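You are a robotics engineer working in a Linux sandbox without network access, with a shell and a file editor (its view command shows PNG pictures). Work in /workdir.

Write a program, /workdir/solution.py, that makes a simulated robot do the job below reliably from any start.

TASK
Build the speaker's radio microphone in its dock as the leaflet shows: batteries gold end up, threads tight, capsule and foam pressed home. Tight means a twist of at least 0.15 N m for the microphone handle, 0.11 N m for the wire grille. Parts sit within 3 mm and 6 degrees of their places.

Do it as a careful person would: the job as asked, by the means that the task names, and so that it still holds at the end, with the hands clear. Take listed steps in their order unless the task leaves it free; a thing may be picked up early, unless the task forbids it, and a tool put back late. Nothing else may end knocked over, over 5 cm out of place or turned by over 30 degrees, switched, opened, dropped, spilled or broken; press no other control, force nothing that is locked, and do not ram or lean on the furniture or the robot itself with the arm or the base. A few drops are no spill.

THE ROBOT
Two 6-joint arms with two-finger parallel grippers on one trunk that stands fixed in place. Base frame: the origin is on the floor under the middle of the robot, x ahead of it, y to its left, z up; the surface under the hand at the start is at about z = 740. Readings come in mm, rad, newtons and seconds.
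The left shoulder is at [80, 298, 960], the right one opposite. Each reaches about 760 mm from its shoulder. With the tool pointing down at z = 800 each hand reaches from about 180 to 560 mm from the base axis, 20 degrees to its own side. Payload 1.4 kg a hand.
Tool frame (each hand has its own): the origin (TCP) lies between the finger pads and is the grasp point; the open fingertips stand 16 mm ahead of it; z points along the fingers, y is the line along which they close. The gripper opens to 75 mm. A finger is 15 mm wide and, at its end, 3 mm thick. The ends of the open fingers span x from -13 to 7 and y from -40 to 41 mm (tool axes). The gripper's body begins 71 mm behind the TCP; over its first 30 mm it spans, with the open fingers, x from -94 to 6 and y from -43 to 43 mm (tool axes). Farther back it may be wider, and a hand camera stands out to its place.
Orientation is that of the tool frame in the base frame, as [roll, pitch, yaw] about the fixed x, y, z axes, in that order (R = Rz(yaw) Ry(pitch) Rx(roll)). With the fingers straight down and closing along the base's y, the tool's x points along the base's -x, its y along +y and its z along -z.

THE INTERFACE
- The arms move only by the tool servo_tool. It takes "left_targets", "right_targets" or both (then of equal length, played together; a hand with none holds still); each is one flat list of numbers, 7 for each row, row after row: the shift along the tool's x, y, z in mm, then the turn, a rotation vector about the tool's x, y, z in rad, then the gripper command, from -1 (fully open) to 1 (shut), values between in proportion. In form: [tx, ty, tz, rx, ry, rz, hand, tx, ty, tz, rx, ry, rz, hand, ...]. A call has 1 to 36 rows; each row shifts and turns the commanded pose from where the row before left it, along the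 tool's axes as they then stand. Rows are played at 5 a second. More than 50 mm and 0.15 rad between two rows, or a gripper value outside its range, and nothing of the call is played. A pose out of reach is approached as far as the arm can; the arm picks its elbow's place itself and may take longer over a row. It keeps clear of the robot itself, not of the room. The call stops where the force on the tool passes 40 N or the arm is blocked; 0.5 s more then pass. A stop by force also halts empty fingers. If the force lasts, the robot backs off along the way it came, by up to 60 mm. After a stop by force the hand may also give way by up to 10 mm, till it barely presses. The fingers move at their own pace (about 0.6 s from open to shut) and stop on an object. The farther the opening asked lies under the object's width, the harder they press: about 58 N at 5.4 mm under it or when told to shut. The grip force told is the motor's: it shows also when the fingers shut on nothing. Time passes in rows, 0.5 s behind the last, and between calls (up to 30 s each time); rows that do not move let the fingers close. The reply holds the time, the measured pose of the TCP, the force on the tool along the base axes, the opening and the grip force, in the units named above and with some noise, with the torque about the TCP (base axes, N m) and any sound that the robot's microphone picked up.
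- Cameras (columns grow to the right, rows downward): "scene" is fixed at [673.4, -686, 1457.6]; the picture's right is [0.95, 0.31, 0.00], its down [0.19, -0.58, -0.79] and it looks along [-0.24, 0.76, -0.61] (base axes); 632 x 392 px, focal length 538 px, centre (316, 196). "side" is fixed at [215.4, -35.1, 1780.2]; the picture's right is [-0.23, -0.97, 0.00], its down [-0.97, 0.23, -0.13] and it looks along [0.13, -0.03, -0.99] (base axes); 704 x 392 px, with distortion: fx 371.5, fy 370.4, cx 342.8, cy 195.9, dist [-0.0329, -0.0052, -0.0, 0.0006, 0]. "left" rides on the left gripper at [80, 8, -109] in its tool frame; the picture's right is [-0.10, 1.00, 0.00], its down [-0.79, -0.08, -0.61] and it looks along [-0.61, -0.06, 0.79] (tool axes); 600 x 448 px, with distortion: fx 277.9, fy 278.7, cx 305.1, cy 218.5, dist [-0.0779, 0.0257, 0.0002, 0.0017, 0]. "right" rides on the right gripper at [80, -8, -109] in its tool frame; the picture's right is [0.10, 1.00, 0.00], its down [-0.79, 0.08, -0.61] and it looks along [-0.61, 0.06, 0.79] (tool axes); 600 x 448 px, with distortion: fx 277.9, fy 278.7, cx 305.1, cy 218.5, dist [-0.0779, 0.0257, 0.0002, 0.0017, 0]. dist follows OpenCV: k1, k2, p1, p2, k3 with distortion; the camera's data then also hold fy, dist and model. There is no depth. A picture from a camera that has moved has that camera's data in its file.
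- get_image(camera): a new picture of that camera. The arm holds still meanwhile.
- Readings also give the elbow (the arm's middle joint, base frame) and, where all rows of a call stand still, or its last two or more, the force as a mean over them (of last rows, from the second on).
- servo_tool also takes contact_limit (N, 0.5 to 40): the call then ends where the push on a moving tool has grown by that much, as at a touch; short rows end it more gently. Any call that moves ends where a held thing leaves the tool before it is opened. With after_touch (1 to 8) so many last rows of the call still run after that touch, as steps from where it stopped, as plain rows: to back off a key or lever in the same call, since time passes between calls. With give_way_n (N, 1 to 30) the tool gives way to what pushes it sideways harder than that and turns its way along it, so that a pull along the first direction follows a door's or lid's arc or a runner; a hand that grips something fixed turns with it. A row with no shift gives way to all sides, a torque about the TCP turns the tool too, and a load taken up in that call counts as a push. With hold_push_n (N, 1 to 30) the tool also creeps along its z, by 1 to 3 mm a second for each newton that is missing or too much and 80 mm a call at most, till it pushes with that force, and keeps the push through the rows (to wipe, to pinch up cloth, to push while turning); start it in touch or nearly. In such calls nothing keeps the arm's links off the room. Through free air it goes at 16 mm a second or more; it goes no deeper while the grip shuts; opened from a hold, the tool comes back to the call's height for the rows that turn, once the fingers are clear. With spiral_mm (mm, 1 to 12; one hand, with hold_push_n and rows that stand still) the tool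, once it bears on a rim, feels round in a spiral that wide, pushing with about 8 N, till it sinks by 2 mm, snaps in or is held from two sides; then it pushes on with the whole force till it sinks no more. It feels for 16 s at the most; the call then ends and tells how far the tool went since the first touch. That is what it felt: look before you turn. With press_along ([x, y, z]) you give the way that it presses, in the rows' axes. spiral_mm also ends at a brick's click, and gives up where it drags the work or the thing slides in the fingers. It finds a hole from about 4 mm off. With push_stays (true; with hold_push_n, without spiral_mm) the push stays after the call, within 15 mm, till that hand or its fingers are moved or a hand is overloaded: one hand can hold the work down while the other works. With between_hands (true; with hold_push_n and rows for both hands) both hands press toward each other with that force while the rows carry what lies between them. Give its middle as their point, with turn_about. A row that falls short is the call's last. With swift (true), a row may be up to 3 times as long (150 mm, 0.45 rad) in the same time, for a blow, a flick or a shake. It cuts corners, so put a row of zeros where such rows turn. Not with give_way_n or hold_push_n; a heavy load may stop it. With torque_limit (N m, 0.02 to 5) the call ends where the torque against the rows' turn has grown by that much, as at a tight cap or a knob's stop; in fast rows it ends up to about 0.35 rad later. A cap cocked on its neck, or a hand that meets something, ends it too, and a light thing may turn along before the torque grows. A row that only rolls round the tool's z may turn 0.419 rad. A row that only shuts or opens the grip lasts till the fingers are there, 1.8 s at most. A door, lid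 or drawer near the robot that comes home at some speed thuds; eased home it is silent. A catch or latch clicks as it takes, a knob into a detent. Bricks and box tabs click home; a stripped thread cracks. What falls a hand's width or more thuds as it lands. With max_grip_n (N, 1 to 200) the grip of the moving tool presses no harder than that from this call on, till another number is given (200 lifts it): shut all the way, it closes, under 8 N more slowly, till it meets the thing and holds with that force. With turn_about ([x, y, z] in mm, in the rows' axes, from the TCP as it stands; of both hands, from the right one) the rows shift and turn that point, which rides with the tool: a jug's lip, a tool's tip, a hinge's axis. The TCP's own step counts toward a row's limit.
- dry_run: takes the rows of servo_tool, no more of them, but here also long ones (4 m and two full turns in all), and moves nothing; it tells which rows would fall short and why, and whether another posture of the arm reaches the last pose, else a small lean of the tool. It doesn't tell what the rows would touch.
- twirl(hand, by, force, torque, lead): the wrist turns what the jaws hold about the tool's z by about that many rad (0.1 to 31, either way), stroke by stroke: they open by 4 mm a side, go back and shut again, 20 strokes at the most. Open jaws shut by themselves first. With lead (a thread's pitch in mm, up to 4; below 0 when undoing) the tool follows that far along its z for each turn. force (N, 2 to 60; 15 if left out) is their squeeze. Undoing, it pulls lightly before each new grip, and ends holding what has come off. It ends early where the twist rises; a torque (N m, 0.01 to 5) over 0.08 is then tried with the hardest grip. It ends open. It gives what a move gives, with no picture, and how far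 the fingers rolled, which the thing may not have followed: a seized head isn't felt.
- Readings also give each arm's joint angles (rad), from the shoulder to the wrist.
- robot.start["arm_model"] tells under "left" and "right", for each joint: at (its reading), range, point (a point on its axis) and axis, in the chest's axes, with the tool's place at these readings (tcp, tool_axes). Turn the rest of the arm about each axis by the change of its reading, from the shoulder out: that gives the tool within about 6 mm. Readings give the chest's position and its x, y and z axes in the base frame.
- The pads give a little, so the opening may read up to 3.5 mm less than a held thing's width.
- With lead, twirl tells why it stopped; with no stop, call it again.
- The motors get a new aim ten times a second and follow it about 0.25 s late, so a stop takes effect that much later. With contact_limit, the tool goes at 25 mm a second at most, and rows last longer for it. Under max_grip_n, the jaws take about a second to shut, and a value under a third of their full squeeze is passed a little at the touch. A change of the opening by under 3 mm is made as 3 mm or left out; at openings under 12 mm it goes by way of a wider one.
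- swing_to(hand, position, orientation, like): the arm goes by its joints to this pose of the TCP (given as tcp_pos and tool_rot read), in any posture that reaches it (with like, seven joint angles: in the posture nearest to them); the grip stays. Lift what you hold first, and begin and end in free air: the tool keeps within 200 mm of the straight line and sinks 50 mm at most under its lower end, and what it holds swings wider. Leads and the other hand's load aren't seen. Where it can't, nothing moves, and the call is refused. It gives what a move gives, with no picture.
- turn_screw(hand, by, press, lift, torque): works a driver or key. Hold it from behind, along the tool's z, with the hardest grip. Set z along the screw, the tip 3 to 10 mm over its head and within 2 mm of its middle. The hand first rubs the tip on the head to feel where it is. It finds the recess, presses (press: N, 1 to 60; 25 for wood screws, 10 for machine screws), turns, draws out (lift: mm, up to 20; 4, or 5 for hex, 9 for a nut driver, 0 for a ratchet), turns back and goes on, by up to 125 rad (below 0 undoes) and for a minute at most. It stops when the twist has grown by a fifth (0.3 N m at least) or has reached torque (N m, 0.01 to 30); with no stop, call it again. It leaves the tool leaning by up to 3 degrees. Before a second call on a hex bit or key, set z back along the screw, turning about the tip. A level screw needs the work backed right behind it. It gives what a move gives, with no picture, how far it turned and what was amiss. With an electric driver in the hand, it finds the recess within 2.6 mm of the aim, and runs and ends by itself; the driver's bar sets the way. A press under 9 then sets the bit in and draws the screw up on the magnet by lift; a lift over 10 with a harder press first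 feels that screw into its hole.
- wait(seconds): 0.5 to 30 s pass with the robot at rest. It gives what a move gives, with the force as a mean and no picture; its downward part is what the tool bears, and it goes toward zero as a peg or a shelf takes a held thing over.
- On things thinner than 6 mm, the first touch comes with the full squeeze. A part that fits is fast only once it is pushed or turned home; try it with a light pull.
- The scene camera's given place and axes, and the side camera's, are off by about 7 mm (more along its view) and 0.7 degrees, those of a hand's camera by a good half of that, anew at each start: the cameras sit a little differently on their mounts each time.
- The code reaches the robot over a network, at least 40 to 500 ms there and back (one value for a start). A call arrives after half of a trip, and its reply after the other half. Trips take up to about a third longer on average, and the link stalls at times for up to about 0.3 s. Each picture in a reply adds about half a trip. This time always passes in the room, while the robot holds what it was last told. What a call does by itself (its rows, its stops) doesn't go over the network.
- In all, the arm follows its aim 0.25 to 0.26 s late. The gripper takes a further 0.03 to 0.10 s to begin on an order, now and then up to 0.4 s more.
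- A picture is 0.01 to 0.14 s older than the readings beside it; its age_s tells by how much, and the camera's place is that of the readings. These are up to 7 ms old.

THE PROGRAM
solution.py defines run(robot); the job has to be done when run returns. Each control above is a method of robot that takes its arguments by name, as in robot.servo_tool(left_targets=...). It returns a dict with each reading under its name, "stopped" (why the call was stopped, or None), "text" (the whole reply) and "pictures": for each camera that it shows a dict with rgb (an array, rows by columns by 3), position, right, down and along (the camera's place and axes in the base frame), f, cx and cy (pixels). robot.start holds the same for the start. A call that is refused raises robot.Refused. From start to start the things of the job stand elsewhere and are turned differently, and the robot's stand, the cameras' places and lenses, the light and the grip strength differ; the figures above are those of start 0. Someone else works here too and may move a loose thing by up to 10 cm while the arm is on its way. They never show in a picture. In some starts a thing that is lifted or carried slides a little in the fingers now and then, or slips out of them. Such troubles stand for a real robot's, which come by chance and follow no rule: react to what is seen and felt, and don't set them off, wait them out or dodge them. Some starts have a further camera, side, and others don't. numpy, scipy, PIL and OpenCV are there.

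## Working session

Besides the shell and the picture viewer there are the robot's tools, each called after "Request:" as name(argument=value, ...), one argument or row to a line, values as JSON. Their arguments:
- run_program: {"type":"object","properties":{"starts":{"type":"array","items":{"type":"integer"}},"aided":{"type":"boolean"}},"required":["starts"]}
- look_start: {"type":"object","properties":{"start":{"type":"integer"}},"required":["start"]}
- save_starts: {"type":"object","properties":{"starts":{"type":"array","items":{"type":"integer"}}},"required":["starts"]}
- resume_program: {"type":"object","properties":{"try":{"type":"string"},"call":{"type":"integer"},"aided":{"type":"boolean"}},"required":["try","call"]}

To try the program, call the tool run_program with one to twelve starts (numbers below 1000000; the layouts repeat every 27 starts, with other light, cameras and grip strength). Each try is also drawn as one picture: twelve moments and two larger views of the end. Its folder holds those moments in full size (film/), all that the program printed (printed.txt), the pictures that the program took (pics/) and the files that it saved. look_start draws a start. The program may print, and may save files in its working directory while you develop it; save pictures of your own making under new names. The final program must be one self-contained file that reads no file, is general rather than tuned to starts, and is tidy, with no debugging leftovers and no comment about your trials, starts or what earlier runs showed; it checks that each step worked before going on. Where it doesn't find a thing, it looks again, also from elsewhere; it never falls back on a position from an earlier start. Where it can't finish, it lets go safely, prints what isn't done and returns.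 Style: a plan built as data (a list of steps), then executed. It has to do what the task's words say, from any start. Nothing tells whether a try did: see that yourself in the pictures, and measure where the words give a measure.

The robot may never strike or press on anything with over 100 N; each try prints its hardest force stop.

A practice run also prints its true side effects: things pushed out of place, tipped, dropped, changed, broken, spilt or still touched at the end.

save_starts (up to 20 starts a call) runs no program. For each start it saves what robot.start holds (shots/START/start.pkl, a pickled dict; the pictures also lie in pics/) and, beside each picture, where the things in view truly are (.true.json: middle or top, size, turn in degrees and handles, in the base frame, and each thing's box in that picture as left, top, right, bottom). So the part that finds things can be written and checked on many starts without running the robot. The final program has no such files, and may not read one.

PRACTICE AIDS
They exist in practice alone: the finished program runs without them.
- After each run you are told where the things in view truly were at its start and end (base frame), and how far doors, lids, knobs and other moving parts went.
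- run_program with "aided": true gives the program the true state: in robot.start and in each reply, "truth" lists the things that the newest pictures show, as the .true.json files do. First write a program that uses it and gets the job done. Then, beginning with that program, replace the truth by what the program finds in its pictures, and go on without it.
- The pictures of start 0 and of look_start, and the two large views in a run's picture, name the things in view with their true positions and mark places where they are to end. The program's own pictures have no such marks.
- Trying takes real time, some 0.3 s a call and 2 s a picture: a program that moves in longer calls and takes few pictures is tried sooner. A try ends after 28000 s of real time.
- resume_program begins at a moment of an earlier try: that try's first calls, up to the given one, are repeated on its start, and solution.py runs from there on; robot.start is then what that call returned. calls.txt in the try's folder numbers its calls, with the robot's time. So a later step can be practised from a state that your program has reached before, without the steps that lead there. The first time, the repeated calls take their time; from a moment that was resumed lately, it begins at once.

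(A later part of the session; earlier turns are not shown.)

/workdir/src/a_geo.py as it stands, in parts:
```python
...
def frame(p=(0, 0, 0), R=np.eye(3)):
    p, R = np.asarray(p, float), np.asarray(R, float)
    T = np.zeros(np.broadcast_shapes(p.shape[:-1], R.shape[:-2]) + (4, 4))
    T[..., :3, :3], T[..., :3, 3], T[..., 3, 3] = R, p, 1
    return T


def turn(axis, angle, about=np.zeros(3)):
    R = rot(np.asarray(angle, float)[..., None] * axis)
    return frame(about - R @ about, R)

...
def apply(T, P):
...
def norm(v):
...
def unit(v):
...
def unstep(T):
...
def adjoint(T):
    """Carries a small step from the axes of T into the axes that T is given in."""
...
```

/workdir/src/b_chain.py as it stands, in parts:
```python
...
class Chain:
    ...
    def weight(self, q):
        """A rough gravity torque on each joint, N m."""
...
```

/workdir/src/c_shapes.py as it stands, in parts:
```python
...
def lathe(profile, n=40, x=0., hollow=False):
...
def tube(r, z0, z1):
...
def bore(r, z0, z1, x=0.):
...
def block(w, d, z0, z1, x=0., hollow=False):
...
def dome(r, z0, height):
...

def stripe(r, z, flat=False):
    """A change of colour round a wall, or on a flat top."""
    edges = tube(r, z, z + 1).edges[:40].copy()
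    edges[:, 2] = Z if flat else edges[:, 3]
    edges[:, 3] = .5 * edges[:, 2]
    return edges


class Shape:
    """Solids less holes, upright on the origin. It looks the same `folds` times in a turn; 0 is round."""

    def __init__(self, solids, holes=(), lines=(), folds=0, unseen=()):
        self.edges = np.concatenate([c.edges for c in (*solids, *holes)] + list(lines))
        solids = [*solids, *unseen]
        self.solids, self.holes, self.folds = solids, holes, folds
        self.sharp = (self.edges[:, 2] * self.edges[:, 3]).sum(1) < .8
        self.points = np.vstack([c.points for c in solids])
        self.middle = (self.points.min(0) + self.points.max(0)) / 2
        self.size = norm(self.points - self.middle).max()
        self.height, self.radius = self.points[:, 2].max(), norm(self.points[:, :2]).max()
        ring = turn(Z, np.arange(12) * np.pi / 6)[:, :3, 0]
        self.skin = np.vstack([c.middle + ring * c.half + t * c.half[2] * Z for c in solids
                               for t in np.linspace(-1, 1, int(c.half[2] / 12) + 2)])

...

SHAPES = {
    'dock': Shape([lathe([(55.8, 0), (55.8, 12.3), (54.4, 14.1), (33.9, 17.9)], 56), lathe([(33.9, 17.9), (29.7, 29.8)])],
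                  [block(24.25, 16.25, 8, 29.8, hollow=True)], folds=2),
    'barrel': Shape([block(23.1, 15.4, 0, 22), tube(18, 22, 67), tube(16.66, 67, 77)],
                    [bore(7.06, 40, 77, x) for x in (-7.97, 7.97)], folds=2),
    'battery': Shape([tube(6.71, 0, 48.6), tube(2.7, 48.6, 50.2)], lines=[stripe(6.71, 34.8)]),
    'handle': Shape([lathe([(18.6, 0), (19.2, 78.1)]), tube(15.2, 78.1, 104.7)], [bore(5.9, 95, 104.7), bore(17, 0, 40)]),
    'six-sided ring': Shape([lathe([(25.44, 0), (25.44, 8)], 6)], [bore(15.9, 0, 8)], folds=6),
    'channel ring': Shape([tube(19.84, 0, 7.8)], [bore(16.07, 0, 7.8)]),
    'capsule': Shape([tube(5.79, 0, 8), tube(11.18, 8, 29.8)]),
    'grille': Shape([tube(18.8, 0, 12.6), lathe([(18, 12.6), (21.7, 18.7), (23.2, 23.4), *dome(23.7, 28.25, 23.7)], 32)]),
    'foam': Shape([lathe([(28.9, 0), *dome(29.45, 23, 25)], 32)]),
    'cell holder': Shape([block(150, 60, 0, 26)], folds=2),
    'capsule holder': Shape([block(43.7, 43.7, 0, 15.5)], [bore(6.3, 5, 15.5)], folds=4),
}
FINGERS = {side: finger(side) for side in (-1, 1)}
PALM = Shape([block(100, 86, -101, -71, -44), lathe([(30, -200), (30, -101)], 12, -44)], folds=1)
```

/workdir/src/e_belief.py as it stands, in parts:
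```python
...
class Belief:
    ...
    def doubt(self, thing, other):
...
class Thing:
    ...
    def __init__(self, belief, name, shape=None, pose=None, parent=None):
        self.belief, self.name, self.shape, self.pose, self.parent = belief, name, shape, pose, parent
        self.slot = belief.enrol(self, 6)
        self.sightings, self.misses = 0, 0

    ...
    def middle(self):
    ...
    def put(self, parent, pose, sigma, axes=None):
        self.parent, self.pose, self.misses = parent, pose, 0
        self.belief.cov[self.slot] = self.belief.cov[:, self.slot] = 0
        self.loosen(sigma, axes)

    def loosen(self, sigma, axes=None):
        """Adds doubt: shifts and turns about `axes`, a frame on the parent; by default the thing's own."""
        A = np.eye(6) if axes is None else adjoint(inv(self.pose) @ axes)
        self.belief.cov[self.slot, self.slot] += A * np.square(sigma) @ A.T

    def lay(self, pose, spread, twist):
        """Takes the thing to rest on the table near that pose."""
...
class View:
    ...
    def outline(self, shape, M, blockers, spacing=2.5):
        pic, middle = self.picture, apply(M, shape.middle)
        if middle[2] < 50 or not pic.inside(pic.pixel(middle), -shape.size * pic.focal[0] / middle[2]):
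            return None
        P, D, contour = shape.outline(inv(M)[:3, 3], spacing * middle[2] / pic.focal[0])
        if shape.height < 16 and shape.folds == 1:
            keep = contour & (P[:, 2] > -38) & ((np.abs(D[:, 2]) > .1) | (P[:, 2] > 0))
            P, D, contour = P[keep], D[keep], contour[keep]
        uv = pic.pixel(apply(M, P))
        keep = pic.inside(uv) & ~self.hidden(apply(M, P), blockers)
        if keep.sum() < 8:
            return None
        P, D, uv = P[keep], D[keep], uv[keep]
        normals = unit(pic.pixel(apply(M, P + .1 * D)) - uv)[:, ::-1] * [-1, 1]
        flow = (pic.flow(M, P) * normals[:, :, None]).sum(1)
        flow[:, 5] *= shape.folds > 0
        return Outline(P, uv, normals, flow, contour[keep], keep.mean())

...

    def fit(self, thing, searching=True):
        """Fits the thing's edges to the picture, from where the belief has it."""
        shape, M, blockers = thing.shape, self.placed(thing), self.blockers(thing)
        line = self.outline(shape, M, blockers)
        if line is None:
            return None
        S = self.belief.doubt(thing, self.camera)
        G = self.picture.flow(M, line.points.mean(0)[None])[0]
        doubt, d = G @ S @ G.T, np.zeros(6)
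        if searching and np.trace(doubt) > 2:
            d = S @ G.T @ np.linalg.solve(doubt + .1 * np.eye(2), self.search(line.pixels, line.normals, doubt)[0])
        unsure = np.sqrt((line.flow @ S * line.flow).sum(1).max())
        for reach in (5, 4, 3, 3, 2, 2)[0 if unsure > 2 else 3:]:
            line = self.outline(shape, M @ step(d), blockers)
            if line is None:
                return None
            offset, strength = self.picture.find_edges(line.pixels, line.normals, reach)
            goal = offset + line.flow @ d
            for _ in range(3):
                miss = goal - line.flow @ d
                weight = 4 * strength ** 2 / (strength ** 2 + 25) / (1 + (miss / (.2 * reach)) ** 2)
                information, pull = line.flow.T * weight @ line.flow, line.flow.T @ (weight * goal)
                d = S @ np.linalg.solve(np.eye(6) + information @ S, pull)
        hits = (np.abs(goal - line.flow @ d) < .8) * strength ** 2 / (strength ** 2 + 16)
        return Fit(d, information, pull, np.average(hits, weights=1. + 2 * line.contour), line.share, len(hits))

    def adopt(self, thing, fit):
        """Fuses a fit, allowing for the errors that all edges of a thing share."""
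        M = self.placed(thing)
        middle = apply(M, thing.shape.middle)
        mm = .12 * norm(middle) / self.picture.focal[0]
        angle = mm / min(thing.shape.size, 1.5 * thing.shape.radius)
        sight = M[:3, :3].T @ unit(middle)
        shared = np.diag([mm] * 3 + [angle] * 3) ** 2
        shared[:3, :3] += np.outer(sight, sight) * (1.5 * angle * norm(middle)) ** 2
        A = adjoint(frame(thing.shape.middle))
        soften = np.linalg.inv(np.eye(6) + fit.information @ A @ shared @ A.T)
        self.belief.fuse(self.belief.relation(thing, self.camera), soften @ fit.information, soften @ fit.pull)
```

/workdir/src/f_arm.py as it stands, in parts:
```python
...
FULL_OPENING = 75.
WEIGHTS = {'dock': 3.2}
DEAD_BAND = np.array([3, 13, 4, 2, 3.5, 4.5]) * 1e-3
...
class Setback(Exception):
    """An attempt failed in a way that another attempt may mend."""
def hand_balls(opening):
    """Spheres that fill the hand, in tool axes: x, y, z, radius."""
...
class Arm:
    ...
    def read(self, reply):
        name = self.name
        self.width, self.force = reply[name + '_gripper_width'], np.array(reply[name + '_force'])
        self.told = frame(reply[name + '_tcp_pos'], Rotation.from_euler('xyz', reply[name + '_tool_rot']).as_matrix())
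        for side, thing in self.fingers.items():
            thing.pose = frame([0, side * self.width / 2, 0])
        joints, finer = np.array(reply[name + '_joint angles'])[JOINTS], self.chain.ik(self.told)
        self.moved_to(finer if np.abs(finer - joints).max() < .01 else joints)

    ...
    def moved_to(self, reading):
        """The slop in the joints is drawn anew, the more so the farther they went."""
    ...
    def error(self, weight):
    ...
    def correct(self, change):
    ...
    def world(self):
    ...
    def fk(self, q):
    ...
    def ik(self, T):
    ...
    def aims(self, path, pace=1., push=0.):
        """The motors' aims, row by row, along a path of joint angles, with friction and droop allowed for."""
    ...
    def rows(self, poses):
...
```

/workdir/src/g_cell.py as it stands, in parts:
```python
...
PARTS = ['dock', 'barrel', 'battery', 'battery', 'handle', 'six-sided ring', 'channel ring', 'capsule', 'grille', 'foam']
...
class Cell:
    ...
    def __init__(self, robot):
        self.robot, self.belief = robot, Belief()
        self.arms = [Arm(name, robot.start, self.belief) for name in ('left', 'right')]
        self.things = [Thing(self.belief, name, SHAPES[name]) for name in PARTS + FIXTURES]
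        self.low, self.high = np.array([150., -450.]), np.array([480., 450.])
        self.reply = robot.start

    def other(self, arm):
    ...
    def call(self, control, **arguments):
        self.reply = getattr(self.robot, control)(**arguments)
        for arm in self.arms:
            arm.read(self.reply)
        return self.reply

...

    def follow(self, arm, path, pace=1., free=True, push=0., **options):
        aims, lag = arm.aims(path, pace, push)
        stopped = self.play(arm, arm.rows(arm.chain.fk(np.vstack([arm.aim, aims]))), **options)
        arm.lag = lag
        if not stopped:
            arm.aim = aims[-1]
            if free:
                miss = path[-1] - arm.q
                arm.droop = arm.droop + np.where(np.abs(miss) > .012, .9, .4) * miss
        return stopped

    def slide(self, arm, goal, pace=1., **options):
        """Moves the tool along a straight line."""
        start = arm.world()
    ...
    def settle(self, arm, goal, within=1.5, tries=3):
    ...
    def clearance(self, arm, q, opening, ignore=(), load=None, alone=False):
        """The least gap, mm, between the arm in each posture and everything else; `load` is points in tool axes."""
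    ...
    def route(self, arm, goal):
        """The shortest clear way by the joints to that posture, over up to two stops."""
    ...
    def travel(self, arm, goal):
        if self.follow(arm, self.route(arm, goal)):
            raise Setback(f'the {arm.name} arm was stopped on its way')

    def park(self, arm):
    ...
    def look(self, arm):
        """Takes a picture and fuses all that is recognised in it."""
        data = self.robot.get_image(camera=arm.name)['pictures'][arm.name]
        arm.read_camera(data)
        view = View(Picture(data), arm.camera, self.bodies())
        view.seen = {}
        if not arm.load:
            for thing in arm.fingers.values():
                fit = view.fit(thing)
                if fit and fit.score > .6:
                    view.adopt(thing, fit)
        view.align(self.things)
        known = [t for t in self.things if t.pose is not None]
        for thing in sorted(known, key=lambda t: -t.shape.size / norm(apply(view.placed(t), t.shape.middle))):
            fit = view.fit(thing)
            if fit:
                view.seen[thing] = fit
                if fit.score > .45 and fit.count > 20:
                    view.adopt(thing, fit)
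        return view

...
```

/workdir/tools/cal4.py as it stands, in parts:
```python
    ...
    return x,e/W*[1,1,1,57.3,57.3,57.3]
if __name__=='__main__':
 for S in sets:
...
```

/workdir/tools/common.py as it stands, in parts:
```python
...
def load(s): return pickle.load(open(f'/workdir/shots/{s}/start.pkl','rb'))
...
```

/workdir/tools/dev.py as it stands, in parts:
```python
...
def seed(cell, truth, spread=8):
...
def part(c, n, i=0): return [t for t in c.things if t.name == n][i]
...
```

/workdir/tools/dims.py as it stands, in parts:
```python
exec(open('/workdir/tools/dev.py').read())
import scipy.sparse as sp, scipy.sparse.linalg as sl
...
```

View /workdir/view/a.png

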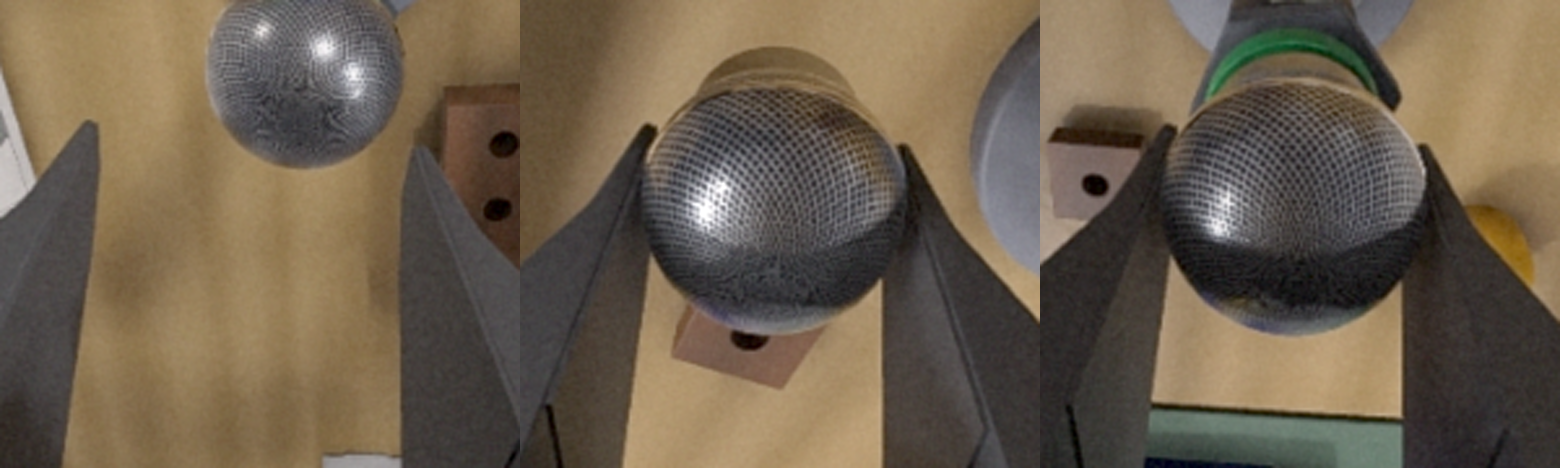

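```bash
cd /workdir && python3 - <<'E'
p='src/c_shapes.py'; s=open(p).read()
s=s.replace('''    """Solids less holes, upright on the origin. It looks the same `folds` times in a turn; 0 is round."""

    def __init__(self, solids, holes=(), lines=(), folds=0, unseen=()):
''','''    """Solids less holes, upright on the origin. It looks the same `folds` times in a turn; 0 is round.

    `unseen` solids show no dependable edges, and `vague` is the share by which its size may mislead.
    """

    def __init__(self, solids, holes=(), lines=(), folds=0, unseen=(), vague=.006):
''').replace("self.solids, self.holes, self.folds = solids, holes, folds","self.solids, self.holes, self.folds, self.vague = solids, holes, folds, vague")
s=s.replace('''def stripe(r, z, flat=False):
    """A change of colour round a wall, or on a flat top."""
    edges = tube(r, z, z + 1).edges[:40].copy()
    edges[:, 2] = Z if flat else edges[:, 3]
    edges[:, 3] = .5 * edges[:, 2]
''','''def stripe(r, z):
    """A change of colour round a wall."""
    edges = tube(r, z, z + 1).edges[:40].copy()
    edges[:, 2] = edges[:, 3]
    edges[:, 3] *= .5
''')
a=s.index("SHAPES = {"); b=s.index("FINGERS =")
s=s[:a]+'''SHAPES = {
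    'dock': Shape([lathe([(55.9, 0), (55.9, 11.1), (55.4, 13.2), (34, 17.7)], 56), lathe([(34, 17.7), (29.8, 29.7)])],
                  [block(24.3, 16.4, 8, 29.7, hollow=True)], folds=2),
    'barrel': Shape([block(23.2, 15.3, 0, 21.6), tube(18, 21.6, 66.6), tube(16.63, 66.6, 76.8)],
                    [bore(7.04, 40, 76.8, x) for x in (-7.98, 7.98)], folds=2),
    'battery': Shape([tube(6.71, 0, 48.6), tube(2.6, 48.6, 50)], lines=[stripe(6.71, 34.6)], vague=.02),
    'handle': Shape([lathe([(18.45, 0), (19.05, 78.1)]), tube(15.05, 78.1, 104.6)], [bore(5.9, 95, 104.6), bore(17.2, 0, 40)],
                    vague=.01),
    'six-sided ring': Shape([lathe([(25.43, 0), (25.43, 8.1)], 6)], [bore(15.87, 0, 8.1)], folds=6, vague=.03),
    'channel ring': Shape([tube(19.87, 0, 7.7)], [bore(16.02, 0, 7.7)], vague=.01),
    'capsule': Shape([tube(5.83, 0, 8.2), lathe([(11.24, 8.2), (11.24, 28.6), (10.1, 30.5)])], vague=.02),
    'grille': Shape([lathe(dome(23.7, 28.6, 23.3), 32)], lines=[stripe(23.4, 24.6)], vague=.04,
                    unseen=[tube(18.8, 0, 12.6), lathe([(18, 12.6), (21.7, 18.7), (23.2, 24.6), (23.6, 28.6)], 32)]),
    'foam': Shape([lathe([(29, 0), *dome(29.47, 22.9, 25)], 32)], vague=.03),
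    'cell holder': Shape([block(150, 59.9, 0, 25.4)], folds=2),
    'capsule holder': Shape([block(43.7, 43.7, 0, 15.5)], [bore(6.6, 5, 15.5)], folds=4),
}
'''+s[b:]
open(p,'w').write(s)

p='src/e_belief.py'; s=open(p).read()
s=s.replace("if shape.height < 16 and shape.folds == 1:","if shape in FINGERS.values():")
s=s.replace("(1.5 * angle * norm(middle)) ** 2","((1.5 * angle + thing.shape.vague) * norm(middle)) ** 2")
s=s.replace('''    def loosen(self, sigma, axes=None):
        """Adds doubt: shifts and turns about `axes`, a frame on the parent; by default the thing's own."""
        A = np.eye(6) if axes is None else adjoint(inv(self.pose) @ axes)
        self.belief.cov[self.slot, self.slot] += A * np.square(sigma) @ A.T
''','''    def spread(self, sigma, axes=None):
        """The covariance of shifts and turns about `axes`, a frame on the parent; by default the thing's own."""
        A = np.eye(6) if axes is None else adjoint(inv(self.pose) @ axes)
        return A * np.square(sigma) @ A.T

    def loosen(self, spread):
        self.belief.cov[self.slot, self.slot] += spread

    def play(self):
        """How the thing may have shifted unnoticed: pushed over the table, or slid in the fingers."""
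        if self.parent is None:
            return self.spread([3, 3, 0, 0, 0, .06], frame(self.middle()))
        if isinstance(self.parent, Thing):
            return self.spread([.3, .3, .5, .005, .005, .1])
        return self.spread([2.5, 0, 2.5, .01, .08, .02], frame())
''').replace("self.loosen(sigma, axes)","self.loosen(self.spread(sigma, axes))")
s=s.replace('''    def fit(self, thing, searching=True):
        """Fits the thing's edges to the picture, from where the belief has it."""''','''    def fit(self, thing, play=0.):
        """Fits the thing's edges to the picture, from where the belief has it."""''')
s=s.replace("S = self.belief.doubt(thing, self.camera)\n        G","S = self.belief.doubt(thing, self.camera) + play\n        G").replace("if searching and np.trace(doubt) > 2:","if np.trace(doubt) > 2:")
s+='''
    def track(self, thing):
        """Fuses the thing's place in this picture if it is recognised, even if it has shifted a little."""
        fit = self.fit(thing)
        if fit and fit.score < .75:
            shifted = self.fit(thing, thing.play())
            if shifted and shifted.score > max(fit.score + .12, .5):
                thing.loosen(thing.play())
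                fit = shifted
        if fit and fit.score > .45 and fit.count > 20:
            self.adopt(thing, fit)
        return fit
'''
open(p,'w').write(s)

p='src/g_cell.py'; s=open(p).read()
s=s.replace('''            fit = view.fit(thing)
            if fit:
                view.seen[thing] = fit
                if fit.score > .45 and fit.count > 20:
                    view.adopt(thing, fit)
''','''            fit = view.track(thing)
            if fit:
                view.seen[thing] = fit
''')
s=s.replace("self.reply = robot.start\n","self.reply, self.heard = robot.start, ''\n")
s=s.replace('''        for arm in self.arms:
            arm.read(self.reply)
''','''        self.heard += str(self.reply.get('heard', ''))
        for arm in self.arms:
            arm.read(self.reply)
''')
s=s.replace('''        stopped = self.play(arm, arm.rows(arm.chain.fk(np.vstack([arm.aim, aims]))), **options)
        arm.lag = lag
        if not stopped:
            arm.aim = aims[-1]
            if free:
                miss = path[-1] - arm.q
                arm.droop = arm.droop + np.where(np.abs(miss) > .012, .9, .4) * miss
        return stopped
''','''        stopped = self.play(arm, arm.rows(arm.chain.fk(np.vstack([arm.aim, aims]))), **options)
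        arm.lag = lag
        if not stopped:
            arm.aim = aims[-1]
            if free and arm.force[2] < 4:
                miss = path[-1] - arm.q
                arm.droop = np.clip(arm.droop + np.where(np.abs(miss) > .012, .9, .4) * miss, -.06, .06)
        elif 'torque' not in stopped:
            raise Setback(f'the {arm.name} arm was stopped: {stopped}')
        return stopped
''').replace('''    def follow(self, arm, path, pace=1., free=True, push=0., **options):
''','''    def follow(self, arm, path, pace=1., free=True, push=0., **options):
        """Moves along joint angles. In free air, what the arm misses its goal by is learnt as droop."""
''')
s=s.replace('''        if self.follow(arm, self.route(arm, goal)):
            raise Setback(f'the {arm.name} arm was stopped on its way')
''','''        self.follow(arm, self.route(arm, goal))
''')
open(p,'w').write(s)
p='src/f_arm.py'; s=open(p).read()
s=s.replace("""        self.told = frame(""","""        self.twist = reply[name + '_ft_torque'][2]
        self.told = frame(""")
s=s.replace("WEIGHTS = {'dock': 3.2}","WEIGHTS = {'dock': 3.2, 'handle': 1.}")
open(p,'w').write(s)
E
cat > src/i_handling.py <<'E'
# ---------------------------------------------------------------- choosing grasps

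Grip = namedtuple('Grip', 'width force heights slant')
GRIPS = {
    'dock': Grip(62, 58, [24], .9), 'barrel': Grip(36, 45, [56, 42], .7), 'battery': Grip(13.4, 25, [42, 28], .7),
    'handle': Grip(38, 58, [66, 45], 1.6), 'six-sided ring': Grip(44, 1, [5], .6), 'channel ring': Grip(39.7, 15, [5], .6),
    'capsule': Grip(22.4, 45, [20], 1.6), 'grille': Grip(47.4, 40, [27], .6), 'foam': Grip(58.5, 3, [20], .8),
}
SPINS = turn(Z, np.arange(24) * np.pi / 12)
PITCHES = np.radians([0, 7, -7, *range(15, 136, 15), *range(-15, -136, -15)])
PAD_SPOTS = [(0, 0), (0, 6), (0, 11), (2, 13), (-2, 13)]
HOP = 7.
Goal = namedtuple('Goal', 'pose rise')
Choice = namedtuple('Choice', 'cost arm grasp opening stop')


def grasps(name, opening):
    """Tool poses on a part, by spin and kind, with the cost of each and each kind's slant to the part's axis."""
    kinds = [(h, pitch, x, ahead) for h in GRIPS[name].heights for pitch in PITCHES for x, ahead in PAD_SPOTS]
    h, pitch, x, ahead = np.transpose(kinds)
    G = frame(h[:, None] * Z) @ turn(Y, pitch) @ DOWN @ frame(-np.c_[x, 0 * x, ahead])
    balls = hand_balls(opening + 7 * (name == 'six-sided ring'))
    clear = (SHAPES[name].gap(apply(G, balls[:, :3])) - balls[:, 3]).min(1) > 1
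    on_flats = (np.arange(24) % 4 == 2) | (SHAPES[name].folds != 6)
    cost = np.where(on_flats[:, None], ahead / 12 + .1 * (h != h[0]), np.inf)
    return SPINS[:, None] @ G[clear], cost[:, clear], np.abs(pitch[clear])


def resting(shape, place, heading=0., slope=0.):
    """A pose on the table: the shape's middle over `place`, its axis leaning by `slope` toward `heading`."""
    R = turn(Z, heading) @ turn(Y, slope)
    return frame([*place[:2], TABLE - apply(R, shape.points - shape.middle)[:, 2].min()]) @ R @ frame(-shape.middle)


def raised(T, by):
    return frame(np.asarray(by, float)[..., None] * Z) @ T


def headroom(shape, W, T):
    """How far the hand must rise from T for its fingertips to clear a shape at W."""
    top = apply(W, shape.skin)[..., 2].max(-1)
    return np.maximum(top - apply(T, [[-6, 0, 15], [7, 0, 15]])[..., 2].min(-1) + 14, 40)


class Planner(Cell):
    """Finds the hand and grasp that bring a part to its goal, by way of the table where no single grasp serves."""

    def stack(self):
        return [t for t in self.things if t.name == 'dock' or isinstance(t.parent, Thing)]

    def strain(self, arm, T, rise, opening):
        """A cost for working at each tool pose and `rise` above it; endless where that cannot be done."""
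        balls = hand_balls(opening)
        lowest = (T[..., 2, :3] @ balls[:, :3].T - balls[:, 3] * np.where(balls[:, 3] > 4, 1.5, 1)).min(-1)
        fine = (lowest + T[..., 2, 3] > TABLE + .4) & (T[..., 2, 2] < .05)
        T, rise = T[fine], np.broadcast_to(rise, fine.shape)[fine]
        cost = np.full(fine.shape, np.inf)
        if len(T):
            room = np.minimum(arm.room(arm.ik(T)), arm.room(arm.ik(raised(T, rise))))
            cost[fine] = np.where(room > .03, 8 * np.maximum(.15 - room, 0) + 2 * (1 + T[:, 2, 2]), np.inf)
        return cost

    def crowding(self, arm, T, rise, opening, own=(), close=()):
        """A cost for the nearness of things on the way down to each tool pose; fingers may come near `close` ones."""
        gap = np.full(len(T), np.inf)
        for share in (0, .5, 1):
            q = np.nan_to_num(arm.ik(raised(T, share * np.asarray(rise))))
            gap = np.minimum(gap, self.clearance(arm, q, opening, [*own, *close], alone=True))
        balls = hand_balls(opening)
        for thing in close:
            if thing not in own:
                gaps = thing.shape.gap(apply(inv(thing.world()) @ raised(T, 3), balls[:, :3])) - balls[:, 3]
                gap = np.minimum(gap, (gaps + np.where(balls[:, 3] < 4, 3, -3)).min(1).clip(max=5) * 3 - 6)
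        return np.where(gap > 3, np.maximum(14 - gap, 0) / 5, np.inf)

    def workable(self, arm, T, rise, opening, own=(), close=()):
        cost = self.strain(arm, T, rise, opening)
        fine = np.isfinite(cost)
        if fine.any():
            cost[fine] += self.crowding(arm, T[fine], np.broadcast_to(rise, fine.shape)[fine], opening, own, close)
        return cost

    def free_spots(self, thing, margin):
        """Places on the table among the things, with the gap that a thing's middle would have there."""
        xs, ys = (np.arange(self.low[i] + margin, self.high[i] - margin, 15) for i in (0, 1))
        P = np.stack(np.meshgrid(xs, ys, [TABLE + 5]), -1).reshape(-1, 3)
        others = [t for t in self.things if t.pose is not None and t is not thing and not t.parent]
        gaps = [norm((P - t.middle())[:, :2]) - t.shape.radius - 45 * (t.name == 'dock')
                if t.pose[2, 2] > .9 and t.name in PARTS else t.shape.gap(apply(inv(t.pose), P)) for t in others]
        return P, np.min(gaps, 0)

    def way_stations(self, thing):
        """Poses in which a part may be set down to be taken anew, upright or lying, each with a cost."""
        P, gap = self.free_spots(thing, 25)
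        gap = gap - max(thing.shape.size, 30)
        reach = np.sort([norm((P - arm.base.pose[:3, 3])[:, :2]) for arm in self.arms], 0)
        cost = np.maximum(45 - gap, 0) / 12 + np.maximum(reach[1] - 430, 0) / 120 + np.abs(reach[0] - 380) / 150
        cost[gap < 8] = np.inf
        may_lie = thing.world()[2, 2] < .9 and 'ring' not in thing.name
        stations = []
        for rank in range(8):
            i = cost.argmin()
            if np.isfinite(cost[i]):
                extra = max(45 - gap[i], 0) / 12
                stations.append((resting(thing.shape, P[i]), extra))
                if rank < 3 and may_lie:
                    stations += [(resting(thing.shape, P[i], heading, np.pi / 2), extra)
                                 for heading in np.arange(8) * np.pi / 4]
                cost[norm(P - P[i]) < 70] = np.inf
        return stations

    def options(self, thing, goal, opening):
        """All grasps, and by arm, spin and kind the cost of taking the part so, of going on from there, and where to."""
        grip, shape = GRIPS[thing.name], thing.shape
        G, grasp_cost, slant = grasps(thing.name, opening)

        def strains(pose):
            T = pose @ G
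            return np.array([self.strain(arm, T, headroom(shape, pose, T), opening) for arm in self.arms])

        now = strains(thing.world()) + grasp_cost
        T, fit = goal.pose @ G, slant <= grip.slant
        rise = np.maximum(headroom(shape, goal.pose, T), goal.rise)
        end = np.full(now.shape, np.inf)
        for a, arm in enumerate(self.arms):
            end[a][:, fit] = self.workable(arm, T[:, fit], rise[:, fit], grip.width + 8, [thing], self.stack())
        end += 4 * (slant / grip.slant) ** 2
        onward = free_end = end.min(1, keepdims=True)
        stops = [(None, np.tile(np.minimum(end[:, :12], end[:, 12:]), (1, 2, 1)) if thing.name == 'barrel' else free_end)]
        yield G, now, stops
        stations = self.way_stations(thing)
        there = [strains(pose).min(1, keepdims=True) + extra for pose, extra in stations]
        for _ in range(2):
            rest = [(cost + grasp_cost.min(0) + onward).min() + HOP for cost in there]
            onward = np.min([free_end] + [cost + r for cost, r in zip(there, rest)], 0)
        yield G, now, stops + [(pose, cost + r) for (pose, _), cost, r in zip(stations, there, rest)]

    def choose(self, thing, goal):
        best, W = Choice(np.inf, None, None, None, None), thing.world()
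        for spare, penalty in ((22, 0), (9, 4)):
            opening = min(GRIPS[thing.name].width + spare, FULL_OPENING)
            for G, now, stops in self.options(thing, goal, opening):
                onward = np.array([np.broadcast_to(cost, now.shape) for _, cost in stops])
                for a, arm in enumerate(self.arms):
                    total = now[a] + onward[:, a].min(0) + penalty
                    order = np.argsort(total, None)
                    for first in range(0, len(order), 100):
                        i = np.unravel_index(order[first:first + 100], total.shape)
                        if total[i][0] < best.cost:
                            T = W @ G[i]
                            near = self.stack() if thing.parent else ()
                            cost = total[i] + self.crowding(arm, T, headroom(thing.shape, W, T), opening, [thing], near)
                            k = cost.argmin()
                            if cost[k] < best.cost:
                                stop = stops[onward[:, a, i[0][k], i[1][k]].argmin()][0]
                                best = Choice(cost[k], arm, G[i][k], opening, stop)
                if best.cost < HOP + 2 + penalty:
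                    return best
        if best.arm is None:
            raise Setback(f'no hand can take the {thing.name}')
        return best

    def shadow(self, thing, P):
        """What it would cost the grasp of a part to have the microphone standing at each of those places."""
        opening, W = min(GRIPS[thing.name].width + 12, FULL_OPENING), thing.world()
        G, grasp_cost, slant = grasps(thing.name, opening)
        T, grasp_cost = W @ G, grasp_cost + np.where(slant > GRIPS[thing.name].slant, HOP, 0)
        costs = []
        for arm in self.arms:
            cost = self.strain(arm, T, 40, opening) + grasp_cost
            fine = np.flatnonzero(np.isfinite(cost))
            fine = fine[::len(fine) // 150 + 1]
            if len(fine):
                poses = T.reshape(-1, 4, 4)[fine]
                cost = cost.ravel()[fine] + self.crowding(arm, poses, 40, opening, [thing, self.things[0]])
                centres, r = arm.balls(arm.ik(poses), opening)
                for C, c in zip(centres[:, r > 6], cost):
                    width = np.where(C[:, 2] - r[r > 6] < TABLE + 25, 56, 28) + r[r > 6] - 300 * (C[:, 2] > TABLE + 270)
                    gap = (norm(P[:, None, :2] - C[:, :2]) - width).min(1)
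                    costs.append(c + np.where(gap > 4, np.maximum(30 - gap, 0) / 10, 30))
        costs = np.min(costs + [np.full(len(P), 40)], 0)
        return costs - costs.min()

    def site(self, dock):
        """Where the dock should stand: in good reach from above, and out of the way to the other parts."""
        P, gap = self.free_spots(dock, 45)
        P, gap = np.vstack([P[gap > 64], dock.middle()]), np.r_[gap[gap > 64], 100]
        reach = np.sort([norm((P - arm.base.pose[:3, 3])[:, :2]) for arm in self.arms], 0)
        cost = np.maximum(reach[0] - 330, 0) ** 2 / 800 + np.maximum(270 - reach[0], 0) / 15
        cost += np.maximum(reach[1] - 480, 0) / 40 + np.maximum(90 - gap, 0) / 10 + np.maximum(290 - P[:, 0], 0) / 15
        cost[:-1] += 4
        for thing in self.things[1:len(PARTS)]:
            if thing.pose is not None:
                cost += self.shadow(thing, P)
        return frame([*P[cost.argmin(), :2], TABLE])

    def measure_field(self):
        P = np.vstack([apply(t.world(), t.shape.skin) if t.world()[2, 2] > .9 else t.middle()
                       for t in self.things if t.pose is not None])
        self.low, self.high = P[:, :2].min(0), P[:, :2].max(0)


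# ---------------------------------------------------------------- picking and placing

class Handler(Planner):
    def come_down(self, arm, goal):
        """Lowers the open hand, the last stretch slowly."""
        self.slide(arm, raised(goal, 9), .45)
        self.slide(arm, goal, .15)
        self.settle(arm, goal, 2.2, 2)
        if norm((arm.world() - goal)[:3, 3]) > 6:
            raise Setback(f'something is in the way of the {arm.name} hand')

    def holds(self, arm, thing):
        return -12 < arm.width - GRIPS[thing.name].width < 5 and arm.width > 7

    def pick(self, arm, thing, grasp, opening):
        self.park(self.other(arm))
        arm.opening = opening
        planned = thing.world() @ grasp
        rise = headroom(thing.shape, thing.world(), planned)
        self.travel(arm, arm.reach(raised(planned, rise)))
        self.confirm(arm, thing)
        goal = thing.world() @ grasp
        if norm((goal - planned)[:3, 3]) > 8:
            raise Setback(f'the {thing.name} has moved')
        self.settle(arm, raised(goal, rise), 4, 1)
        self.come_down(arm, goal)
        self.grip(arm, 0, max_grip_n=GRIPS[thing.name].force)
        if not self.holds(arm, thing):
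            raise Setback(f'the {thing.name} was missed')
        held = inv(arm.world()) @ thing.world()
        axis = held[:3, 2]
        held = turn(np.cross(axis, unit(axis * [1, 0, 1])), 1., apply(held, thing.shape.middle)) @ held
        held[1, 3] = 0
        thing.put(arm, held, [1, .3, .8, .01, .025, .03], frame())
        arm.load = thing
        self.slide(arm, raised(goal, rise), .5)
        self.settle(arm, raised(goal, rise), 6, 2)
        self.confirm(arm, thing)

    def carry(self, arm, poses, rise):
        """Brings the held part over the best of those poses, and tells which that is."""
        thing = arm.load
        T = poses @ inv(thing.pose)
        cost = self.workable(arm, T, np.maximum(headroom(thing.shape, poses, T), rise), arm.width + 8, [thing], self.stack())
        cost += .3 * np.abs(np.nan_to_num(arm.ik(T)[:, 5]))
        i = cost.argmin()
        if not np.isfinite(cost[i]):
            raise Setback(f'the {thing.name} cannot be put there as it is held')
        self.travel(arm, arm.reach(raised(T[i], rise)))
        self.confirm(arm, thing)
        return i

    def let_go(self, arm, thing, spare=16):
        """Opens, and lifts the hand clear of the part."""
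        self.grip(arm, GRIPS[thing.name].width + spare)
        arm.load = None
        self.slide(arm, raised(arm.world(), headroom(thing.shape, thing.world(), arm.world())), .45)

    def set_down(self, arm, pose):
        thing = arm.load
        pose = pose @ SPINS[self.carry(arm, pose @ SPINS, 40)]
        goal = pose @ inv(thing.pose)
        self.slide(arm, raised(goal, 8), .45)
        self.settle(arm, raised(goal, 8), 3, 1)
        self.slide(arm, raised(goal, -2.5), .12, free=False)
        self.follow(arm, [arm.q], free=False, push=WEIGHTS.get(thing.name, 0) + .5)
        thing.lay(pose, 3, .06)
        self.let_go(arm, thing)
        self.confirm(arm, thing)

    def fetch(self, thing, goal):
        """Gets a part into a hand that can take it to its goal."""
        for _ in range(5):
            choice = self.choose(thing, goal)
            self.pick(choice.arm, thing, choice.grasp, choice.opening)
            if choice.stop is None:
                return choice.arm
            self.set_down(choice.arm, choice.stop)
        raise Setback(f'the {thing.name} does not come into a fit grasp')

    def confirm(self, arm, thing):
        return self.look(arm)
E
cat > src/j_mating.py <<'E'
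# ---------------------------------------------------------------- joining parts

Mate = namedtuple('Mate', 'mouth rest')
MATES = {'barrel': Mate(20.3, 0), 'battery': Mate(38, 18), 'handle': Mate(11, 3.5), 'six-sided ring': Mate(26.6, 0),
         'channel ring': Mate(18.3, 0), 'capsule': Mate(8.6, .6), 'grille': Mate(8.7, 4), 'foam': Mate(24, 1)}
OVERHANG = {'handle': 12, 'grille': 23, 'foam': 14}
TIP = frame([-.5, 0, -15.2])


class Builder(Handler):
    def jostle(self):
        """After a touch the dock may have shifted, and the barrel has come back upright in it."""
        for thing in self.stack():
            if thing.name == 'dock':
                thing.loosen(thing.spread([.7, .7, 0, 0, 0, .01]))
            elif thing.name == 'barrel':
                thing.put(thing.parent, thing.seat, [.3, .3, .2, .004, .004, .025])

    def line_up(self, arm, goal):
        """Holds the part at a goal that each new picture may correct."""
        for _ in range(3):
            self.slide(arm, goal(), .3)
            self.settle(arm, goal(), 1.3, 2)
            self.confirm(arm, arm.load)
            if norm(unstep(inv(goal()) @ arm.world()) * [1, 1, 1, 60, 60, 30]) < 2.2:
                break

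    def insert(self, arm, host, seat):
        """Lowers the held part onto its host, feeling for the way in where it lands on the rim."""
        thing = arm.load
        mouth, rest = MATES[thing.name]

        def tool(height, shift=(0, 0)):
            return frame([*shift, height]) @ host.world() @ seat @ inv(thing.pose)

        def height():
            return (arm.world() - tool(0))[2, 3]

        self.line_up(arm, lambda: tool(mouth + OVERHANG.get(thing.name, 0) + 6))
        for attempt in range(10):
            shift = min(.3 * attempt, 1.5) * turn(Z, 2.4 * attempt)[:2, 0]
            inside = mouth - min(3.5, (mouth - rest) / 2) + .15 * attempt
            if attempt or thing.name in OVERHANG:
                self.line_up(arm, lambda: tool(mouth + 5))
            self.slide(arm, tool(mouth - 8, shift), .1, free=False)
            for radius in (2, 3.5):
                if height() > inside:
                    ring = radius * turn(Z, np.arange(9) * np.pi / 4 + attempt)[:, :2, 0]
                    self.follow(arm, [arm.reach(tool(mouth - 7, s)) for s in (*ring, (0, 0))], free=False)
            if height() < inside:
                self.slide(arm, tool(rest - 3), .12, free=False)
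                if height() < rest + 4:
                    return
            self.jostle()
        raise Setback(f'the {thing.name} does not go in')

    def place(self, thing, host, seat):
        """Takes a part to its seat on the host and leaves it there."""
        mouth, rest = MATES[thing.name]
        rise = mouth + OVERHANG.get(thing.name, 0) + 18 - rest
        arm = self.fetch(thing, Goal(raised(host.world() @ seat, rest), rise))
        seats = seat @ (SPINS[::12] if thing.name == 'barrel' else SPINS)
        seat = seats[self.carry(arm, raised(host.world() @ seats, rest), rise)]
        self.insert(arm, host, seat)
        self.follow(arm, [arm.q], free=False, push=WEIGHTS.get(thing.name, 0) + .5)
        thing.seat = seat
        thing.put(host, raised(seat, rest * (thing.name != 'battery')), [.3, .3, .6, .008, .008, .1])
        self.jostle()
        self.let_go(arm, thing, 8 if thing.name == 'battery' else 14)
        return arm

    def best_stroke(self, thing, opening):
        """The arm and the longest run of tool poses, clockwise, in which a hand can turn a part on the stack."""
        grip, count, best = GRIPS[thing.name], 60, (0, None, None)
        upright = frame(thing.world()[:3, 3])
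        for arm in self.arms:
            for pitch in PITCHES[:4].tolist() + [-PITCHES[3], .5, -.5]:
                T = upright @ turn(Z, -np.arange(count) * 2 * np.pi / count) @ frame(grip.heights[0] * Z) @ turn(Y, pitch) @ DOWN
                fine = np.isfinite(self.workable(arm, T, 6, opening, self.stack()))
                for first in np.flatnonzero(fine & ~np.roll(fine, 1)):
                    length = np.roll(fine, -first).argmin()
                    worth = length / (1 + 5 * abs(pitch))
                    if worth > best[0] and length > 5:
                        best = worth, arm, np.roll(T, -first, 0)[:length]
        if best[1] is None:
            raise Setback(f'no hand can turn the {thing.name}')
        return best[1:]

    def screw(self, thing, torque):
        """Runs a part down its thread stroke by stroke, then tightens it in small steps till the wrist feels the torque."""
        opening = GRIPS[thing.name].width + 14
        arm, stroke = self.best_stroke(thing, opening)
        rises = headroom(thing.shape, thing.world(), stroke)
        entry = (self.strain(arm, stroke, rises, opening).clip(max=50) + np.arange(len(stroke)) / 100).argmin()
        self.park(self.other(arm))
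        arm.opening = opening
        self.travel(arm, arm.reach(raised(stroke[entry], rises[entry])))
        stroke = inv(frame(thing.world()[:3, 3])) @ stroke
        self.confirm(arm, thing)
        stroke = frame(thing.world()[:3, 3]) @ stroke
        self.come_down(arm, stroke[entry])
        path = np.array([arm.reach(T) for T in stroke])
        for _ in range(60):
            at = norm(path - arm.q).argmin()
            if at:
                self.follow(arm, path[at - 1::-1])
            self.grip(arm, 0, max_grip_n=58)
            if not self.holds(arm, thing):
                raise Setback(f'the {thing.name} is not where it should be turned')
            tight = self.stroke(arm, thing, path, torque)
            self.grip(arm, opening)
            if tight or thing.turned > 30:
                break
        thing.put(thing.parent, thing.seat, [.3, .3, .5, .006, .006, .1])
        self.jostle()
        self.let_go(arm, thing, 14)
        if not tight:
            raise Setback(f'the thread of the {thing.name} does not take')
        return arm

    def stroke(self, arm, thing, path, torque):
        """One turn of the wrist; the push keeps the dock from turning along. Tells whether the thread is tight."""
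        at, slack = 0., 9
        while at < len(path) - 1.6:
            before = at
            if slack > 6:
                self.follow(arm, path[int(at) + 1:], free=False, push=4, torque_limit=.1)
                at, slack = float(norm(path - arm.q).argmin()), 0
            else:
                at += .55
                self.follow(arm, [path[int(at)] + at % 1 * (path[int(at) + 1] - path[int(at)])], free=False, push=13)
                slack = 0 if arm.twist > .12 else slack + 1
                if arm.twist > torque:
                    self.follow(arm, [arm.q], free=False)
                    return True
            thing.turned += (at - before) * np.pi / 30
        self.follow(arm, [arm.q], free=False)
        return False

    def press(self, thing, opening):
        """Presses a part home with the fingertips, harder and harder till it snaps."""
        top = frame(apply(thing.world(), (thing.shape.height - opening / 10) * Z))
        T = (top @ SPINS[:, None] @ turn(Y, PITCHES[:4]) @ DOWN @ TIP).reshape(-1, 4, 4)
        costs = [self.workable(arm, T, 25, opening, self.stack()) + 25 * (1 + T[:, 2, 2]) for arm in self.arms]
        a, i = np.unravel_index(np.argmin(costs), np.shape(costs))
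        if not np.isfinite(costs[a][i]):
            raise Setback(f'no hand can press the {thing.name}')
        arm, touch = self.arms[a], inv(thing.world()) @ T[i]
        self.park(self.other(arm))
        arm.opening = opening
        self.travel(arm, arm.reach(raised(T[i], 25)))
        self.confirm(arm, thing)
        touch = thing.world() @ touch
        self.slide(arm, raised(touch, 6), .3)
        self.settle(arm, raised(touch, 6), 1.5)
        self.slide(arm, raised(touch, -4), .1, free=False)
        q, level, push = arm.q, arm.world()[2, 3], 0.
        while arm.force[2] < (14 if 'snap' in self.heard else 31) and push < 48 and arm.world()[2, 3] > level - 16:
            push += 4
            self.follow(arm, [q], .3, free=False, push=push)
        pressed = 'snap' in self.heard or arm.force[2] >= 31
        self.follow(arm, [q], .5, free=False)
        thing.put(thing.parent, thing.seat, [.3, .3, .5, .006, .006, .1])
        self.jostle()
        self.slide(arm, raised(touch, 30), .45)
        if not pressed:
            raise Setback(f'the {thing.name} did not take the push')
        return arm
E
cat > src/k_job.py <<'E'
# ---------------------------------------------------------------- the job

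Step = namedtuple('Step', 'part host seat finish amount')
PLAN = [
    Step('dock', None, None, None, None),
    Step('barrel', 'dock', (0, 0, 9.3), None, None),
    Step('battery', 'barrel', (-7.98, 0, 39), None, None),
    Step('battery', 'barrel', (7.98, 0, 39), None, None),
    Step('handle', 'barrel', (0, 0, 65.8), 'screw', .35),
    Step('six-sided ring', 'handle', (0, 0, 78.2), None, None),
    Step('channel ring', 'handle', (0, 0, 87), None, None),
    Step('capsule', 'handle', (0, 0, 96.6), 'press', 4),
    Step('grille', 'handle', (0, 0, 96), 'screw', .3),
    Step('foam', 'grille', (0, 0, 13.5), 'press', 22),
]


class Job(Builder):
    def named(self, name):
        return next(t for t in self.things if t.name == name)

    def do(self, step, thing):
        if step.host is None:
            site = self.site(thing)
            if norm((site - thing.world())[:2, 3]) > 5:
                self.set_down(self.fetch(thing, Goal(site, 40)), site)
            return
        self.heard = ''
        arm = self.place(thing, self.named(step.host), frame(step.seat))
        self.confirm(arm, thing)
        if step.finish:
            arm = getattr(self, step.finish)(thing, step.amount)
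            self.confirm(arm, thing)
E
sed -i 's/self.sightings, self.misses = 0, 0/self.seat, self.turned = None, 0./; s/self.parent, self.pose, self.misses = parent, pose, 0/self.parent, self.pose = parent, pose/' src/e_belief.py
cat > tools/ideal.py <<'E'
# runs the whole plan on an ideal robot with true poses: checks that every layout can be planned
exec(open('/workdir/tools/dev.py').read())
import json
class Ideal(Job):
    def follow(s,arm,path,pace=1.,free=True,push=0.,**k):
        arm.moved_to(path[-1]-arm.error(arm.chain.weight(path[-1])-arm.usual_weight)); arm.force=np.array([0,0,push])
        arm.twist=1 if s.now.turned>12 else 0
    def grip(s,arm,opening,**k): arm.opening=min(opening,75); arm.width=min(opening,75) if opening else GRIPS[s.now.name].width
    def look(s,arm): pass
    def confirm(s,arm,thing): pass
    def choose(s,thing,goal):
        c=Job.choose(s,thing,goal); s.notes.append('%s%.0f%s'%(c.arm.name[0],c.cost,'' if c.opening>=min(75,GRIPS[thing.name].width+20) else 't')); return c
    def best_stroke(s,*a):
        r=Job.best_stroke(s,*a); s.notes.append('(%d)'%len(r[1])); return r
class R: pass
def layout(st):
    r=R(); r.start=pickle.load(open(f'/workdir/shots/{st}/start.pkl','rb')); c=Ideal(r)
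    for f in glob.glob(f'/workdir/shots/{st}/**/*.true.json',recursive=True):
        d=json.load(open(f)); seed(c,d if isinstance(d,list) else d['things'],.3)
    return c
if __name__=='__main__':
  for st in [int(x) for x in sys.argv[1:]] or range(27):
    c=layout(st); t0=time.process_time(); line=[]; c.now=c.things[0]
    miss=[t.name for t in c.things if t.pose is None]
    c.measure_field()
    for a in c.arms: c.park(a)
    for step,thing in zip(PLAN,c.things):
        c.now=thing; c.notes=[]
        if thing.pose is None: continue
        try: c.do(step,thing)
        except Setback as e:
            c.notes.append('!!'+str(e))
            for a in c.arms: a.load=None; a.opening=a.width=75; a.moved_to(a.chain.ik(frame([250,a.side*480,1010])@turn(Z,.9*a.side)@DOWN))
            if step.host: thing.seat=frame(step.seat); thing.put(c.named(step.host),thing.seat,np.zeros(6))
        line.append(thing.name[:3]+':'+'>'.join(c.notes))
    P=c.things[0].world()[:2,3]
    print(st,P.round(),'r%.0f'%min(norm(P-a.base.pose[:2,3]) for a in c.arms),' '.join(line),'%.0fs'%(time.process_time()-t0),miss or '',flush=True)
E
export OMP_NUM_THREADS=1 OPENBLAS_NUM_THREADS=1; (timeout 550 python3 tools/ideal.py 0 1 2 3 4 5 > /tmp/a.txt 2>&1 &  timeout 550 python3 tools/ideal.py 6 7 8 9 10 11 > /tmp/b.txt 2>&1; wait); cat /tmp/a.txt /tmp/b.txt
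```

```text
0 [347. -24.] r398 doc:l1 bar:l2 bat:l1 bat:r1 han:l6>(41)>!!the thread of the handle does not take six:l3 cha:r3 cap:l5 gri:r2>(41)>!!the thread of the grille does not take foa:r1 4s ['capsule holder']
1 [432. 141.] r405 doc:r5 bar:l1 bat:r4 bat:r4 han:r4>(41)>!!the thread of the handle does not take six:l12>l3 cha:r10>l3 cap:l13t gri:r9>l2>(41)>!!the thread of the grille does not take foa:r6 4s ['cell holder']
2 [548.  -9.] r568 doc:l2 bar:l4 bat:l4 bat:l4 han:l3>(13)>!!the thread of the handle does not take six:r7 cha:r7 cap:l13>r4>!!no hand can press the capsule gri:!!no hand can take the grille foa:r7>!!the right arm has no clear way 4s 
3 [344.  78.] r361 doc:r1 bar:l1 bat:r1 bat:l1 han:l5>(41)>!!the thread of the handle does not take six:l3 cha:l7 cap:l4 gri:r5>(41)>!!the thread of the grille does not take foa:r3 4s ['cell holder']
4 [ 396. -153.] r366 doc:l1 bar:l4 bat:l4 bat:r1 han:l4>(41)>!!the thread of the handle does not take six:r3 cha:r5 cap:r6 gri:r2>(41)>!!the thread of the grille does not take foa:r2 4s 
5 [ 348. -109.] r346 doc:r1 bar:l1 bat:l4 bat:l2 han:r3>(41)>!!the thread of the handle does not take six:l4 cha:r4 cap:l4 gri:r1>(41)>!!the thread of the grille does not take foa:r1 4s 
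6 [386. 193.] r343 doc:l1 bar:l1 bat:l9>l1 bat:l1 han:l11>l3>(41)>!!the thread of the handle does not take six:r11>l3 cha:r12>l3 cap:l4 gri:l2>(41)>!!the thread of the grille does not take foa:l6 8s ['cell holder']
7 [348. -64.] r372 doc:l1 bar:l1 bat:r1 bat:r1 han:l4>(40)>!!the thread of the handle does not take six:r3 cha:r3 cap:l4 gri:r1>(40)>!!the thread of the grille does not take foa:r1 6s 
8 [370. 103.] r368 doc:l1 bar:l1 bat:l1 bat:l1 han:l6>(41)>!!the thread of the handle does not take six:l3 cha:r12>!!the channel ring cannot be put there as it is held cap:r13>l4 gri:l1>(41)>!!the thread of the grille does not take foa:l3 3s 
9 [369. -75.] r382 doc:r1 bar:l1 bat:r1 bat:r2 han:l7>(41)>!!the thread of the handle does not take six:l4 cha:r3 cap:r10t gri:r1>(41)>!!the thread of the grille does not take foa:r1 4s 
10 [425. 305.] r365 doc: bar:l1 bat:l1 bat:l1 han:r6>(41)>!!the thread of the handle does not take six:l3 cha:l3 cap:r12>l4 gri:l1>(41)>!!the thread of the grille does not take foa:l1 3s ['capsule holder']
11 [ 350. -119.] r342 doc:l1 bar:l1 bat:l1 bat:l1 han:l3>(41)>!!the thread of the handle does not take six:l4 cha:r7 cap:!!no hand can take the capsule gri:r1>(41)>!!the thread of the grille does not take foa:r3 4s ['capsule holder']
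```

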